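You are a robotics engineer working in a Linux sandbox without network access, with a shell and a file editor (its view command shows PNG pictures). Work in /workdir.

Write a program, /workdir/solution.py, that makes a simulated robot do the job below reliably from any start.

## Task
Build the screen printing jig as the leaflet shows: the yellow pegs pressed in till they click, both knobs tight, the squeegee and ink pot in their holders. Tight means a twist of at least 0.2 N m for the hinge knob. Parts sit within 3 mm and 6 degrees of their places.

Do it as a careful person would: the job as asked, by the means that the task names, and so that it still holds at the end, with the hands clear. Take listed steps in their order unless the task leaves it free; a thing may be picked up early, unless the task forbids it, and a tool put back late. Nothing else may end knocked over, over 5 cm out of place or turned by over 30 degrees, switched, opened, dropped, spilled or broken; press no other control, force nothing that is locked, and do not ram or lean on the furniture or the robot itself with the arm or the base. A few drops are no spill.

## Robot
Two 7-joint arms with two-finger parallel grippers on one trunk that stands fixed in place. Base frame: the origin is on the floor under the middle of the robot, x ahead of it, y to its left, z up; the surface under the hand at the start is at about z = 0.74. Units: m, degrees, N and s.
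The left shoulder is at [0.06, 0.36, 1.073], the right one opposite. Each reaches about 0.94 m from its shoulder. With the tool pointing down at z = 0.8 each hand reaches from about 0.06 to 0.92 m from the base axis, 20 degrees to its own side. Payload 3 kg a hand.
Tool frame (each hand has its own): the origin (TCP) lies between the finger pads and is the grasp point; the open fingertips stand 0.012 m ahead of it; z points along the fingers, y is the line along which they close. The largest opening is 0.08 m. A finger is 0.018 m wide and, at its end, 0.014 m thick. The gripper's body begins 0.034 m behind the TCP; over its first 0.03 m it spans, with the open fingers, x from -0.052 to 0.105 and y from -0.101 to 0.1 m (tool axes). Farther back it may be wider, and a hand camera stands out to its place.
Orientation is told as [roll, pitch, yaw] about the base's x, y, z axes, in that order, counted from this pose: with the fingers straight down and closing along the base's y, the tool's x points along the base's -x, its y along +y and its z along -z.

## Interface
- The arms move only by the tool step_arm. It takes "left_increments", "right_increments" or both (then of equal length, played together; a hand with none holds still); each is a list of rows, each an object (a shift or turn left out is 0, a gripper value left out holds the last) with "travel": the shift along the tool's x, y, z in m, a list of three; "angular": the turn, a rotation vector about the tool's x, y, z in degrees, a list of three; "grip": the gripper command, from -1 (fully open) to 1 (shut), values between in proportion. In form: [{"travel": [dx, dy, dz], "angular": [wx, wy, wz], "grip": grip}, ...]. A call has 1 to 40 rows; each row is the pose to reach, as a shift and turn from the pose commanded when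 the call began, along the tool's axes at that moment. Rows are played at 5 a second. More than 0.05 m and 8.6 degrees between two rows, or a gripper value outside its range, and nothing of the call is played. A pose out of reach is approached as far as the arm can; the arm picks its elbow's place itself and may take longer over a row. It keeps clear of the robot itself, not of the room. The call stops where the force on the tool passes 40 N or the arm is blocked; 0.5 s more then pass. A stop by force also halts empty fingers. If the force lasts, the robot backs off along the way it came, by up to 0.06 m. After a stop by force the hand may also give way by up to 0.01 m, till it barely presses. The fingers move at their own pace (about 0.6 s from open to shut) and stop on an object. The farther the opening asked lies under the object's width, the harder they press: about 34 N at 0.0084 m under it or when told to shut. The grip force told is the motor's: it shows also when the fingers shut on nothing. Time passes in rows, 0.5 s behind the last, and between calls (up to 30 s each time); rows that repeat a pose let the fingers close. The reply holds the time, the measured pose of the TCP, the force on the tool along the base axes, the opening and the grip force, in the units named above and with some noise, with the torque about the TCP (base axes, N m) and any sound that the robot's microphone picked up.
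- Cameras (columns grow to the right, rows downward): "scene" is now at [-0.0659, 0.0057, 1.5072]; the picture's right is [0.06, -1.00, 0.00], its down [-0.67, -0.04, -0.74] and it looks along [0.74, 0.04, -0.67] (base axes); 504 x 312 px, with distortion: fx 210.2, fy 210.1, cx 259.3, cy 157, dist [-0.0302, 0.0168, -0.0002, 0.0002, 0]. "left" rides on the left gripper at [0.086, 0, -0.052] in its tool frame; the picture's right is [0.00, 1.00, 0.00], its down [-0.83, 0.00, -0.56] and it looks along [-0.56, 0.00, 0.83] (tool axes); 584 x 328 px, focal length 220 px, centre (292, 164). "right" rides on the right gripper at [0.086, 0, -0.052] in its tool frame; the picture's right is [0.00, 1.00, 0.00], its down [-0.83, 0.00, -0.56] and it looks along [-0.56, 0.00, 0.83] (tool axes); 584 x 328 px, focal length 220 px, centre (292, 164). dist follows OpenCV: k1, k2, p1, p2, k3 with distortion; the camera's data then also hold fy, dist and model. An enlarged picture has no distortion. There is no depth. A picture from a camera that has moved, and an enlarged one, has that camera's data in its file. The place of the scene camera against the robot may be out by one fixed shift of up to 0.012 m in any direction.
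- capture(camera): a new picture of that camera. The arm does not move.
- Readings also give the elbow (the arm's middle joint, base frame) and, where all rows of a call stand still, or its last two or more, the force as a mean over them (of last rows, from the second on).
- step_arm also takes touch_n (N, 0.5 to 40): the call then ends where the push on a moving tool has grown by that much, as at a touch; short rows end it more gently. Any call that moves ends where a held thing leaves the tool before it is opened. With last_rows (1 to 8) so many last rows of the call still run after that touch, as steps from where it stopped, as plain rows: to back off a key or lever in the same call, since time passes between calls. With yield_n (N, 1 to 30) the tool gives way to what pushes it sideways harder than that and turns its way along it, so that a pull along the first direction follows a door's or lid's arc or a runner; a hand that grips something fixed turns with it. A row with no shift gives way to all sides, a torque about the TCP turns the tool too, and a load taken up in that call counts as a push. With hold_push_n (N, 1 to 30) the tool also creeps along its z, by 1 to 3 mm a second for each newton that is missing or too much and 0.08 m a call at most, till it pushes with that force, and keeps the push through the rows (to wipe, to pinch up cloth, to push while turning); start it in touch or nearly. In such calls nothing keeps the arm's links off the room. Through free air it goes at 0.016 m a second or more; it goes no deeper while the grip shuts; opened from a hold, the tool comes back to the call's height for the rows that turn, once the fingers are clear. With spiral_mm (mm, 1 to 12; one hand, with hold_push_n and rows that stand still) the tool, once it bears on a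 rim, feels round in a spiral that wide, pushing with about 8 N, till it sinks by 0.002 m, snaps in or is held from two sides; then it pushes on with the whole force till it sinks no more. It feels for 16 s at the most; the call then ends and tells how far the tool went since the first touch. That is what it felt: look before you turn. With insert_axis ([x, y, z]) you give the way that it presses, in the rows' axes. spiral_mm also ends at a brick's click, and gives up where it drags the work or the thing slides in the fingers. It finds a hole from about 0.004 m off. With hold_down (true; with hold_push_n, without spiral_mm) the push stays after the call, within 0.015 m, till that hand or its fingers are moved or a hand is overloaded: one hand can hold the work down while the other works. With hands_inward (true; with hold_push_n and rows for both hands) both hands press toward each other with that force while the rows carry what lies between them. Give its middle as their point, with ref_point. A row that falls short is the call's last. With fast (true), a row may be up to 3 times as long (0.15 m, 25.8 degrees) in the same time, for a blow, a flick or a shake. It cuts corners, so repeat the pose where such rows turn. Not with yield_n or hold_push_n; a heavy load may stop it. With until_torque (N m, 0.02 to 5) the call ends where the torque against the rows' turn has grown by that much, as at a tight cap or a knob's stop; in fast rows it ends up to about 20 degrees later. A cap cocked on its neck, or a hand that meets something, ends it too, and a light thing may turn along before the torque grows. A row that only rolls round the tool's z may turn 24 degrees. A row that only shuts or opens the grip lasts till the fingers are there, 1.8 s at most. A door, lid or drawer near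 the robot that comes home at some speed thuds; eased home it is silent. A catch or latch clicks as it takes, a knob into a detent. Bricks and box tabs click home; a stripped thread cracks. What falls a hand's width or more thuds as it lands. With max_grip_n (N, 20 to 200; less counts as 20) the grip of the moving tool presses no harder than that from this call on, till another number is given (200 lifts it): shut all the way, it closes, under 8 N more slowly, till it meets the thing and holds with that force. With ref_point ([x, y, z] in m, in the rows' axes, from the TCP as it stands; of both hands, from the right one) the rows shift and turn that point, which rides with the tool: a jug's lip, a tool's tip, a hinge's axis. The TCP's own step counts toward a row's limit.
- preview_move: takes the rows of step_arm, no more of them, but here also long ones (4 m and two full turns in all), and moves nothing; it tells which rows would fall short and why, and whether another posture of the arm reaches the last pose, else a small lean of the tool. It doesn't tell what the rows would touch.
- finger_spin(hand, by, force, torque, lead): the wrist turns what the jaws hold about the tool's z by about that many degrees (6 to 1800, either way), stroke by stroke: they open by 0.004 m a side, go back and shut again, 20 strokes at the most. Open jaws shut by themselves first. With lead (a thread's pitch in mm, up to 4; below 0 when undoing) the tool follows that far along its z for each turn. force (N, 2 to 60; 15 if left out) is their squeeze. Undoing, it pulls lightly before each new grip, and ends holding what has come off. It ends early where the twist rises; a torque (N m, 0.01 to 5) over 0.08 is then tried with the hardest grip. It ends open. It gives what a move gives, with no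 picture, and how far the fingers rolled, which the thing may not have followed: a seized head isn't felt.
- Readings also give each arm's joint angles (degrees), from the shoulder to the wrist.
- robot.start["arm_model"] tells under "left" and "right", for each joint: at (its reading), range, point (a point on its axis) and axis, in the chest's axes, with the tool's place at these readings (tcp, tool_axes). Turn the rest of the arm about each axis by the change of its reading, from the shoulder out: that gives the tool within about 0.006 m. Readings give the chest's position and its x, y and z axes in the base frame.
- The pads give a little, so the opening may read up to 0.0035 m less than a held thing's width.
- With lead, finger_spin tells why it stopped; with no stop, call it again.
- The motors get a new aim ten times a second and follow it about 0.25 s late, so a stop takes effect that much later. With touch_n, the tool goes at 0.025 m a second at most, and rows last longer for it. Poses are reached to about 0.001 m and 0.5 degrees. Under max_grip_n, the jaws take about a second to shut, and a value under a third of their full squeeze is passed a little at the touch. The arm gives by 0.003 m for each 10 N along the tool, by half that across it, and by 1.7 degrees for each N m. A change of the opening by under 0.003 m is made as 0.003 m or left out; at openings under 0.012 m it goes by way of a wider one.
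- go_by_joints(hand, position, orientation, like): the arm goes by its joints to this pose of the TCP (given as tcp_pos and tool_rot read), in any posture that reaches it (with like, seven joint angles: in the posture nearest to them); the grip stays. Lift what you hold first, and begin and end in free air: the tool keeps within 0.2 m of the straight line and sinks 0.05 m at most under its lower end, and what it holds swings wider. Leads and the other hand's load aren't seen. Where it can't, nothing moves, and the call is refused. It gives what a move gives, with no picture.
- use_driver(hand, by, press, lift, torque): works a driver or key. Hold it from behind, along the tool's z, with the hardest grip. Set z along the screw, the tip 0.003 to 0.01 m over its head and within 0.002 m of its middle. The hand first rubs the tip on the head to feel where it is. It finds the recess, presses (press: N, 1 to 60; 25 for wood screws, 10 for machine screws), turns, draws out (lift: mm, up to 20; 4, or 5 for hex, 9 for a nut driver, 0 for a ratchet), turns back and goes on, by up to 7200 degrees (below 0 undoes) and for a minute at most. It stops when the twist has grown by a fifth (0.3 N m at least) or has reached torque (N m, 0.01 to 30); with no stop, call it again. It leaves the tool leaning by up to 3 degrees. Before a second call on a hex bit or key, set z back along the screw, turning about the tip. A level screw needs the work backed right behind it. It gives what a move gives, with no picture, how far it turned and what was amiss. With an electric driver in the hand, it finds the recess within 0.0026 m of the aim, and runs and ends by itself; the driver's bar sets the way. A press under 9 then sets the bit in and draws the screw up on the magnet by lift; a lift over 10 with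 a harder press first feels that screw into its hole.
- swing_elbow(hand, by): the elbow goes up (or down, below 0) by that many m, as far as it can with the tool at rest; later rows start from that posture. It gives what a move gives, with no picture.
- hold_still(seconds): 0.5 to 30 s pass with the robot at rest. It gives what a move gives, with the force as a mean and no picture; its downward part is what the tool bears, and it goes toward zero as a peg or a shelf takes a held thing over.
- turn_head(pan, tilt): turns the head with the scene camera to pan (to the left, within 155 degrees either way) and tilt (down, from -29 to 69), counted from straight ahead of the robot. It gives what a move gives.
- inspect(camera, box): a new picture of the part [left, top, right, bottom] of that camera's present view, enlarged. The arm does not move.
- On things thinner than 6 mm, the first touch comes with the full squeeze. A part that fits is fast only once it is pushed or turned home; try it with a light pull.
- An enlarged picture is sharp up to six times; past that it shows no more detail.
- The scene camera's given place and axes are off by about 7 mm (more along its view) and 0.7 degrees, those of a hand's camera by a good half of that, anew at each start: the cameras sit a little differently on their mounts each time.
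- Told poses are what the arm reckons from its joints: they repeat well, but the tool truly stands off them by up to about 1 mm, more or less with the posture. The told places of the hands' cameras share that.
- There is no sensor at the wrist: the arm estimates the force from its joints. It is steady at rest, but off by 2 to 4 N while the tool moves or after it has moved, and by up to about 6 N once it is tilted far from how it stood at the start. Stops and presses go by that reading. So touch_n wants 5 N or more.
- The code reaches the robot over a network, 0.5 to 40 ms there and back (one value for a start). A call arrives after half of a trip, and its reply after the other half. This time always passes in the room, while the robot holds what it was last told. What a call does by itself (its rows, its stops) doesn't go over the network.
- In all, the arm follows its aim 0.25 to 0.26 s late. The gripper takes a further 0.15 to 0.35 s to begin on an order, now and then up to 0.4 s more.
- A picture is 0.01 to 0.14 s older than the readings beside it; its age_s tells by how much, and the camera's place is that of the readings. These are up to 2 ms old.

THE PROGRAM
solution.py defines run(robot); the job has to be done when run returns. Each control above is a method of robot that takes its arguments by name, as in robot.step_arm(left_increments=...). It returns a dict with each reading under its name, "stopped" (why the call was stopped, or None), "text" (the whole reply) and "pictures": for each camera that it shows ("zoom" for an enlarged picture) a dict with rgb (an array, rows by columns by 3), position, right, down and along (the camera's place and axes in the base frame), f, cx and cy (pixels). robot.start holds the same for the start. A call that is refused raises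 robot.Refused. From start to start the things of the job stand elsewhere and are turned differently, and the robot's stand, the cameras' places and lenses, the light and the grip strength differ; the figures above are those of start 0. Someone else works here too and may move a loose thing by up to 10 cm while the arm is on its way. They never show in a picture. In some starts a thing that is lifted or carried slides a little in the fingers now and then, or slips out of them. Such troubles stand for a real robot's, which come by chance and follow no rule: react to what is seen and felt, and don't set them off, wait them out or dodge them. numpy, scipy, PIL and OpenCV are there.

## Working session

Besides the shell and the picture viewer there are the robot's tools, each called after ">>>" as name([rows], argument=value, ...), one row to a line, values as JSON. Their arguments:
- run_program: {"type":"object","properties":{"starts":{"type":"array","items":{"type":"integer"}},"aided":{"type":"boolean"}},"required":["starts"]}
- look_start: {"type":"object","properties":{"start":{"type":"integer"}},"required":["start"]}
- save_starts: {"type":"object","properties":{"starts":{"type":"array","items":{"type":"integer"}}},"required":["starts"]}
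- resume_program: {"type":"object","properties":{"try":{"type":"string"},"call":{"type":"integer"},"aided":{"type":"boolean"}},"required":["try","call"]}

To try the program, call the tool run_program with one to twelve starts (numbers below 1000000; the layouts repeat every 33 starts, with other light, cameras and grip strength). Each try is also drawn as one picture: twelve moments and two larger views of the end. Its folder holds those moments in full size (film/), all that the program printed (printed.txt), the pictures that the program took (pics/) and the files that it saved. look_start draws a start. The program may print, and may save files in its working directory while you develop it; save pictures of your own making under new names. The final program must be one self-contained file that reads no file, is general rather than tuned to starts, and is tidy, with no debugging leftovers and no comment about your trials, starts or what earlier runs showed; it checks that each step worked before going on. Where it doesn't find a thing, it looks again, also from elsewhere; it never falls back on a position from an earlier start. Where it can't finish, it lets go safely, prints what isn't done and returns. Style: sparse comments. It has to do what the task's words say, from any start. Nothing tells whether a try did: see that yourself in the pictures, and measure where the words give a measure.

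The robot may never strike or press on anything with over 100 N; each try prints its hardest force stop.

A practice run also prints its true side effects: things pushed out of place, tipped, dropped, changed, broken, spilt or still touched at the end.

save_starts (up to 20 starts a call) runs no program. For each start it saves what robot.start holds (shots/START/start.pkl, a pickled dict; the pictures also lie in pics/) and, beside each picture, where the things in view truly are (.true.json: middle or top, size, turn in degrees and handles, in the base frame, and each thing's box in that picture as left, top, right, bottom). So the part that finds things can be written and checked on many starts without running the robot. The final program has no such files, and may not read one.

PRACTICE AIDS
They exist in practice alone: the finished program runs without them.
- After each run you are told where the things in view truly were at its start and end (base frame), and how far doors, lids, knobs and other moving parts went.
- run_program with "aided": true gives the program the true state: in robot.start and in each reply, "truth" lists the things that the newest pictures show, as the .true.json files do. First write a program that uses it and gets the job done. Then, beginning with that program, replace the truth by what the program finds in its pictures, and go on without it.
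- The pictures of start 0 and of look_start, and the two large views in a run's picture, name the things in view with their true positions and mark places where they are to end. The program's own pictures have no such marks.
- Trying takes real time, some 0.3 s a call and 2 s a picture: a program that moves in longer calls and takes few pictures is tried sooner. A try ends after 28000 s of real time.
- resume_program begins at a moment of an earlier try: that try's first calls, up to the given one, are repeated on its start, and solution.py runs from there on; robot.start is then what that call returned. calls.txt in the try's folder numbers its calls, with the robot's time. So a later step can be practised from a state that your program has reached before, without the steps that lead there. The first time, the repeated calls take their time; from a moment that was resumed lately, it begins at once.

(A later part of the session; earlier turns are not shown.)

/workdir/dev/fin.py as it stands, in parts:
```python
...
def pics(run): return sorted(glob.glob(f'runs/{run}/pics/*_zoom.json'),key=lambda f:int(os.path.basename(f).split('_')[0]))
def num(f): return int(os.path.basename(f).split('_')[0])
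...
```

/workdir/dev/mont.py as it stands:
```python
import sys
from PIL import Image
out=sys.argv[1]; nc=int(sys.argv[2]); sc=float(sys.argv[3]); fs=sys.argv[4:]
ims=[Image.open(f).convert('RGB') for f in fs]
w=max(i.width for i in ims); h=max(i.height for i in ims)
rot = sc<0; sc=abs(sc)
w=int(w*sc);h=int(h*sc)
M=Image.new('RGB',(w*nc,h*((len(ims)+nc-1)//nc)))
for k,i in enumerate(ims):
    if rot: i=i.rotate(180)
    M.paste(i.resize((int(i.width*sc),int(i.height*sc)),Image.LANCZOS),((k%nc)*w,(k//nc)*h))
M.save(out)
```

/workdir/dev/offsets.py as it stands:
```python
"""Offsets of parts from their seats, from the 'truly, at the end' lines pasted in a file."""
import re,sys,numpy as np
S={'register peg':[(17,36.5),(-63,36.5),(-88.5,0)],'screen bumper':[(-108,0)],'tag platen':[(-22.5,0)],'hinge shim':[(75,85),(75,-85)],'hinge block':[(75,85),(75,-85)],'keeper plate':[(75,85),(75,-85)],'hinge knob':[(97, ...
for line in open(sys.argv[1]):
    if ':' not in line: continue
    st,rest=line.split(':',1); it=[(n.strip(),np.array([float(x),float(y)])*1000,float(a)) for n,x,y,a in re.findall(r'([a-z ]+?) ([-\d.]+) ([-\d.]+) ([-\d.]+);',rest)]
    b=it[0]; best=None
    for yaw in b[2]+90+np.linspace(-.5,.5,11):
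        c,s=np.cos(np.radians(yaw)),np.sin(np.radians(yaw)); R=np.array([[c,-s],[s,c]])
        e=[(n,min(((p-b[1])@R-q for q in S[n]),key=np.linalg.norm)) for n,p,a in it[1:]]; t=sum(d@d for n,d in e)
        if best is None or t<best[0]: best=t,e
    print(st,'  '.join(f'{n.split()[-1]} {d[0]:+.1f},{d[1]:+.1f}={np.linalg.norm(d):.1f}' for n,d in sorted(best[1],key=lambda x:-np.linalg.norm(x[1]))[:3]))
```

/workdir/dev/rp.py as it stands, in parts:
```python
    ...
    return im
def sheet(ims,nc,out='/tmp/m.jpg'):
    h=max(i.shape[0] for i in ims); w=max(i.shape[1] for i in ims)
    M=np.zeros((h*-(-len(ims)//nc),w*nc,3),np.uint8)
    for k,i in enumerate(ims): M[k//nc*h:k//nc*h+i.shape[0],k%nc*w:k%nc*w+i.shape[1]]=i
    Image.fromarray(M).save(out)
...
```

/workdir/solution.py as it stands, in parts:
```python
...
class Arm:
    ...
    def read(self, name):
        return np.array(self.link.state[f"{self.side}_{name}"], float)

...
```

```bash
cd /workdir; cmp solution.py /tmp/final_v4.py && echo "solution.py is v4"
cat >> /tmp/ends4.txt <<'EOF'
77: base .727 -.052 -90; screen bumper .619 -.051 0; tag platen .705 -.052 0; hinge shim .803 .034 0; hinge block .803 .033 0; keeper plate .803 .034 0; hinge shim .803 -.137 0; hinge block .803 -.136 0; keeper plate .802 -.136 0; tag screen .711 -.052 0; tag squeegee .832 -.052 0; sealed ink pot .647 -.142 0; hinge knob .824 .033 0; hinge knob .824 -.137 0;
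78: base .726 .046 -92; screen bumper .618 .05 0; tag platen .703 .048 0; hinge shim .804 .129 0; hinge block .803 .129 0; keeper plate .803 .129 0; hinge shim .798 -.041 0; hinge block .798 -.04 0; keeper plate .798 -.041 0; tag screen .709 .047 0; tag squeegee .83 .043 0; sealed ink pot .643 -.042 0; register peg .744 .082 0; register peg .664 .085 0; register peg .637 .049 0; hinge knob .825 .128 0;
79: base .725 -.048 -88; screen bumper .617 -.052 0; hinge shim .798 .039 0; hinge block .797 .039 0; keeper plate .797 .039 0; hinge shim .803 -.131 0; hinge block .803 -.131 0; keeper plate .803 -.131 0; tag screen .708 -.049 0; tag squeegee .829 -.045 0; sealed ink pot .648 -.141 0; hinge knob .819 .04 0; hinge knob .825 -.13 0;
80: base .727 -.1 -90; screen bumper .619 -.1 0; hinge shim .802 -.015 0; hinge block .802 -.015 0; keeper plate .802 -.014 0; hinge shim .802 -.185 0; hinge block .803 -.184 0; keeper plate .803 -.184 0; tag screen .711 -.1 0; tag squeegee .832 -.099 0; sealed ink pot .648 -.19 0; register peg .664 -.064 0; register peg .639 -.1 0; hinge knob .824 -.014 0; hinge knob .825 -.184 0;
81: base .729 .05 -91; screen bumper .621 .05 0; tag platen .707 .051 0; hinge shim .804 .135 0; hinge block .804 .134 0; keeper plate .805 .134 0; hinge shim .803 -.036 0; hinge block .803 -.036 0; keeper plate .803 -.036 0; tag screen .712 .05 0; tag squeegee .833 .049 0; sealed ink pot .647 -.04 0; register peg .746 .086 0; register peg .64 .051 0; register peg .666 .087 0; hinge knob .827 .134 0;
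82: base .776 -.101 -90; screen bumper .668 -.101 0; tag platen .754 -.1 0; hinge shim .851 -.015 0; hinge block .851 -.014 0; keeper plate .851 -.015 0; hinge shim .852 -.185 0; hinge block .852 -.184 0; keeper plate .852 -.185 0; tag screen .76 -.1 0; tag squeegee .88 -.1 0; sealed ink pot .696 -.192 0; hinge knob .873 -.015 0; hinge knob .874 -.185 0;
83: base .727 -.148 -89; screen bumper .619 -.15 0; tag platen .705 -.149 0; hinge shim .801 -.062 0; hinge block .801 -.062 0; keeper plate .801 -.062 0; hinge shim .803 -.232 0; hinge block .803 -.232 0; keeper plate .803 -.232 0; tag screen .71 -.148 0; tag squeegee .832 -.147 0; sealed ink pot .648 -.24 0; hinge knob .823 -.062 0; hinge knob .825 -.232 0;
EOF
python3 dev/offsets.py /tmp/ends4.txt
cat > /tmp/a.py <<'EOF'
exec(open('dev/fin.py').read())
ims=[]
def share(f,lo,hi):
    h=cv2.cvtColor(cv2.resize(cv2.imread(f[:-4]+'png'),None,fx=.25,fy=.25),cv2.COLOR_BGR2HSV)
    return ((h[...,0]>=lo)&(h[...,0]<=hi)&(h[...,1]>110)&(h[...,2]>50)).mean()
def blobs(f):
    h=cv2.cvtColor(cv2.imread(f[:-4]+'png'),cv2.COLOR_BGR2HSV)
    m=np.uint8((h[...,0]>=22)&(h[...,0]<=30)&(h[...,1]>150)&(h[...,2]>110))
    return (cv2.connectedComponentsWithStats(m)[2][1:,4]>120).sum()
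for run in sorted(glob.glob('runs/04[01]_start*')):
    fs=pics(run[5:]); c=[f for f in fs[8:] if share(f,84,100)>0.2 and share(f,125,142)<0.004]
    first=next(f for f in fs[8:] if num(f)>num(c[12]) and share(f,84,100)>0.05 and share(f,125,142)>0.1)
    c=[f for f in c if num(f)<num(first)]; f=([f for f in c if blobs(f)>=3] or c)[-1]
    im=cv2.resize(np.array(Image.open(f[:-4]+'png').convert('RGB')),None,fx=.8,fy=.8,interpolation=cv2.INTER_AREA)
    cv2.putText(im,run[-2:],(6,26),0,0.9,(255,0,0),2); ims.append(im)
sheet(ims,4,'/tmp/m.jpg')
EOF
python3 /tmp/a.py
python3 dev/mont.py /tmp/m2.jpg 4 -0.8 $(for s in 77 78 79 80 81 82 83; do ls runs/041_start$s/pics/*_zoom.png | sort -t/ -k4 -n | tail -1; done)
```

```text
solution.py is v4
69 squeegee -1.0,+1.1=1.5  plate -0.9,+0.8=1.2  shim -1.1,-0.2=1.1
70 screen +1.5,-0.5=1.5  platen +0.4,-1.2=1.3  squeegee -1.0,-0.6=1.1
71 block +1.1,+0.2=1.1  bumper +1.0,+0.1=1.0  shim +0.9,+0.2=0.9
73 pot -0.8,+0.7=1.1  squeegee -1.0,+0.1=1.0  screen +0.5,-0.9=1.0
74 screen -0.5,-1.6=1.7  shim +0.9,-0.7=1.2  shim +1.1,+0.3=1.1
75 shim +1.2,-0.6=1.4  block +1.2,-0.6=1.4  plate +1.2,-0.6=1.4
76 squeegee -0.8,+1.1=1.4  bumper -0.1,+1.1=1.1  plate -0.9,+0.6=1.1
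77 shim +1.0,+1.0=1.4  plate +1.0,+1.0=1.4  block +1.0,+1.0=1.4
78 platen -0.6,+1.3=1.4  block -0.3,+1.3=1.3  squeegee -1.0,+0.3=1.0
79 squeegee -1.0,-0.3=1.0  shim +0.7,-0.3=0.8  screen -0.5,-0.5=0.7
80 pot +0.5,+1.4=1.5  block +0.6,+0.6=0.8  plate +0.6,+0.6=0.8
81 shim -0.9,+0.8=1.2  bumper +0.0,-1.1=1.1  pot -1.1,+0.1=1.1
82 block +0.8,+1.3=1.5  block +0.3,+1.3=1.4  platen +0.5,+1.2=1.3
83 platen +0.5,-0.7=0.9  bumper -0.0,-0.7=0.7  screen -0.5,+0.2=0.5
```

View /tmp/m.jpg

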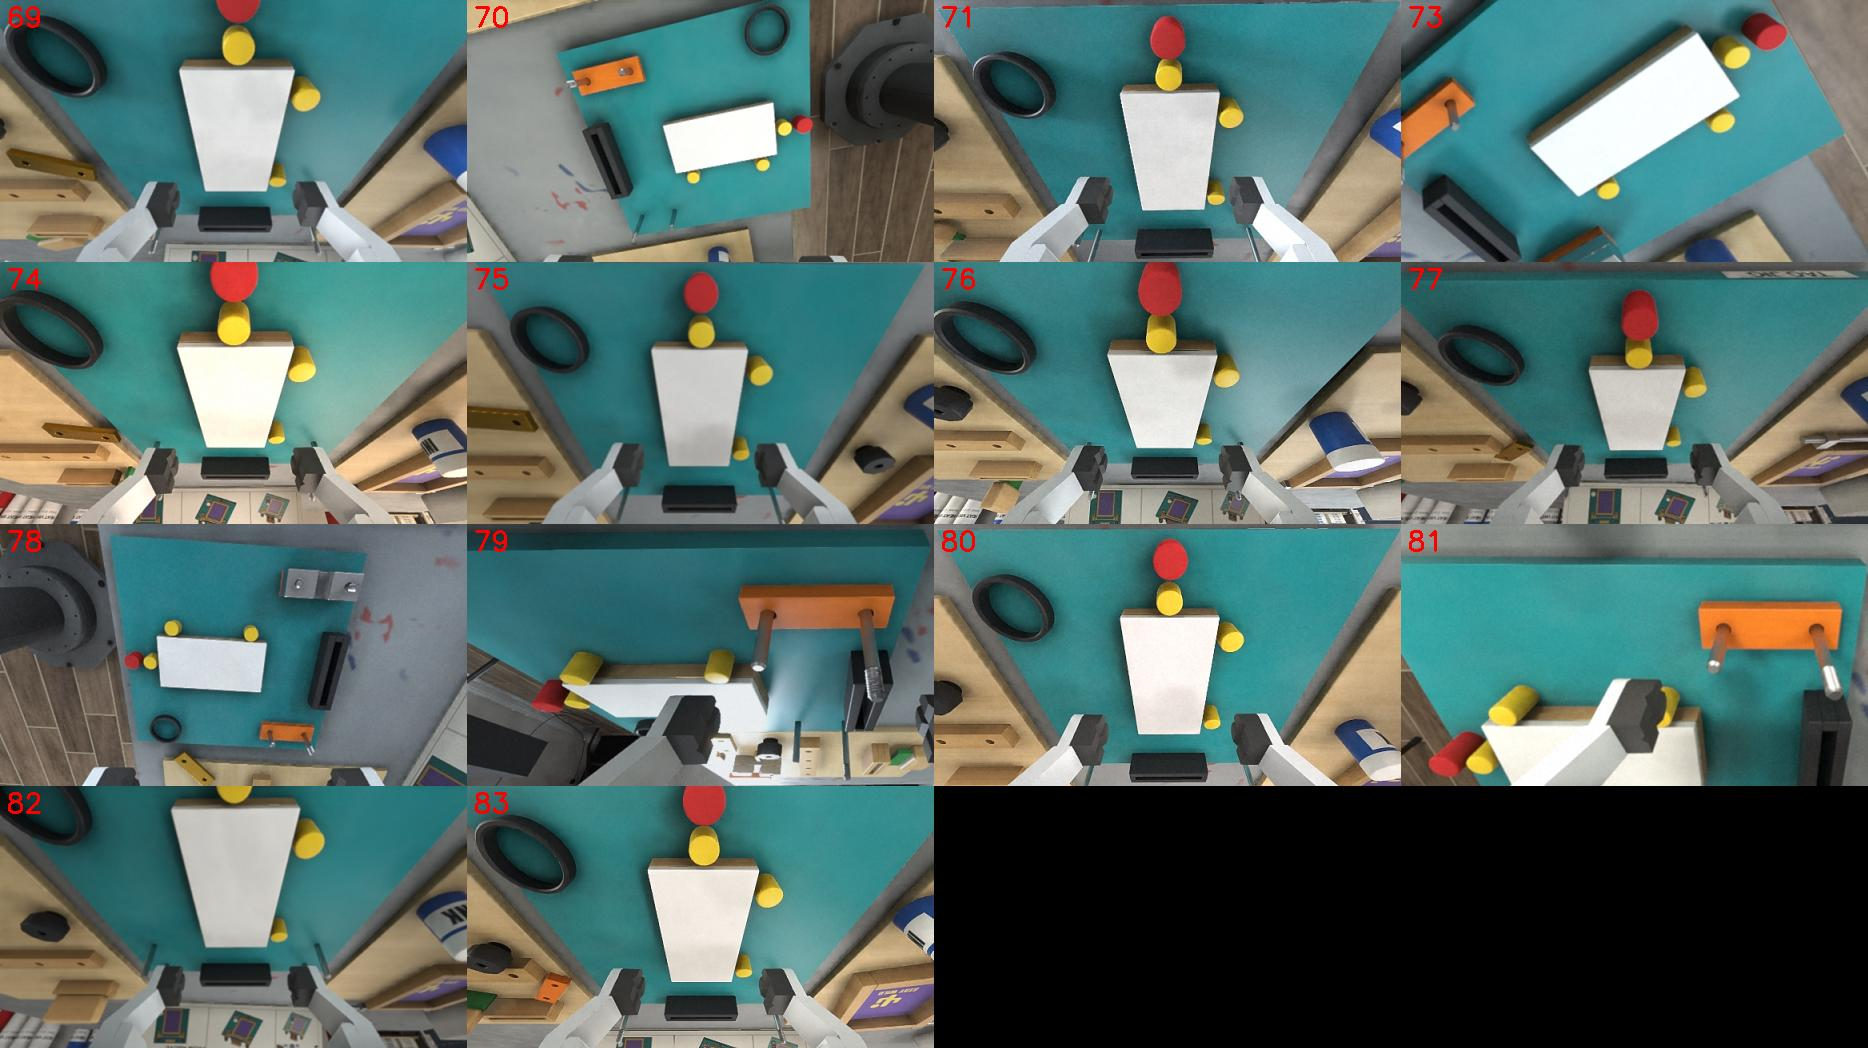

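View /tmp/m2.jpg

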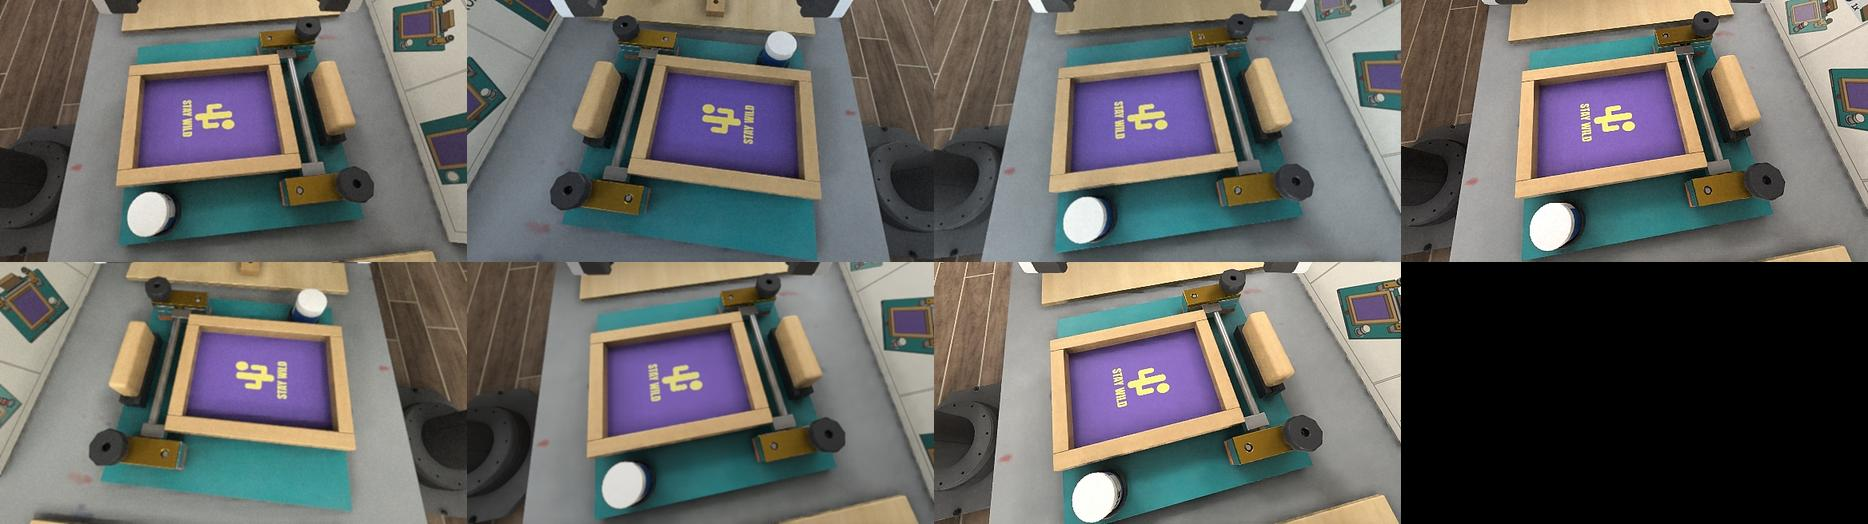

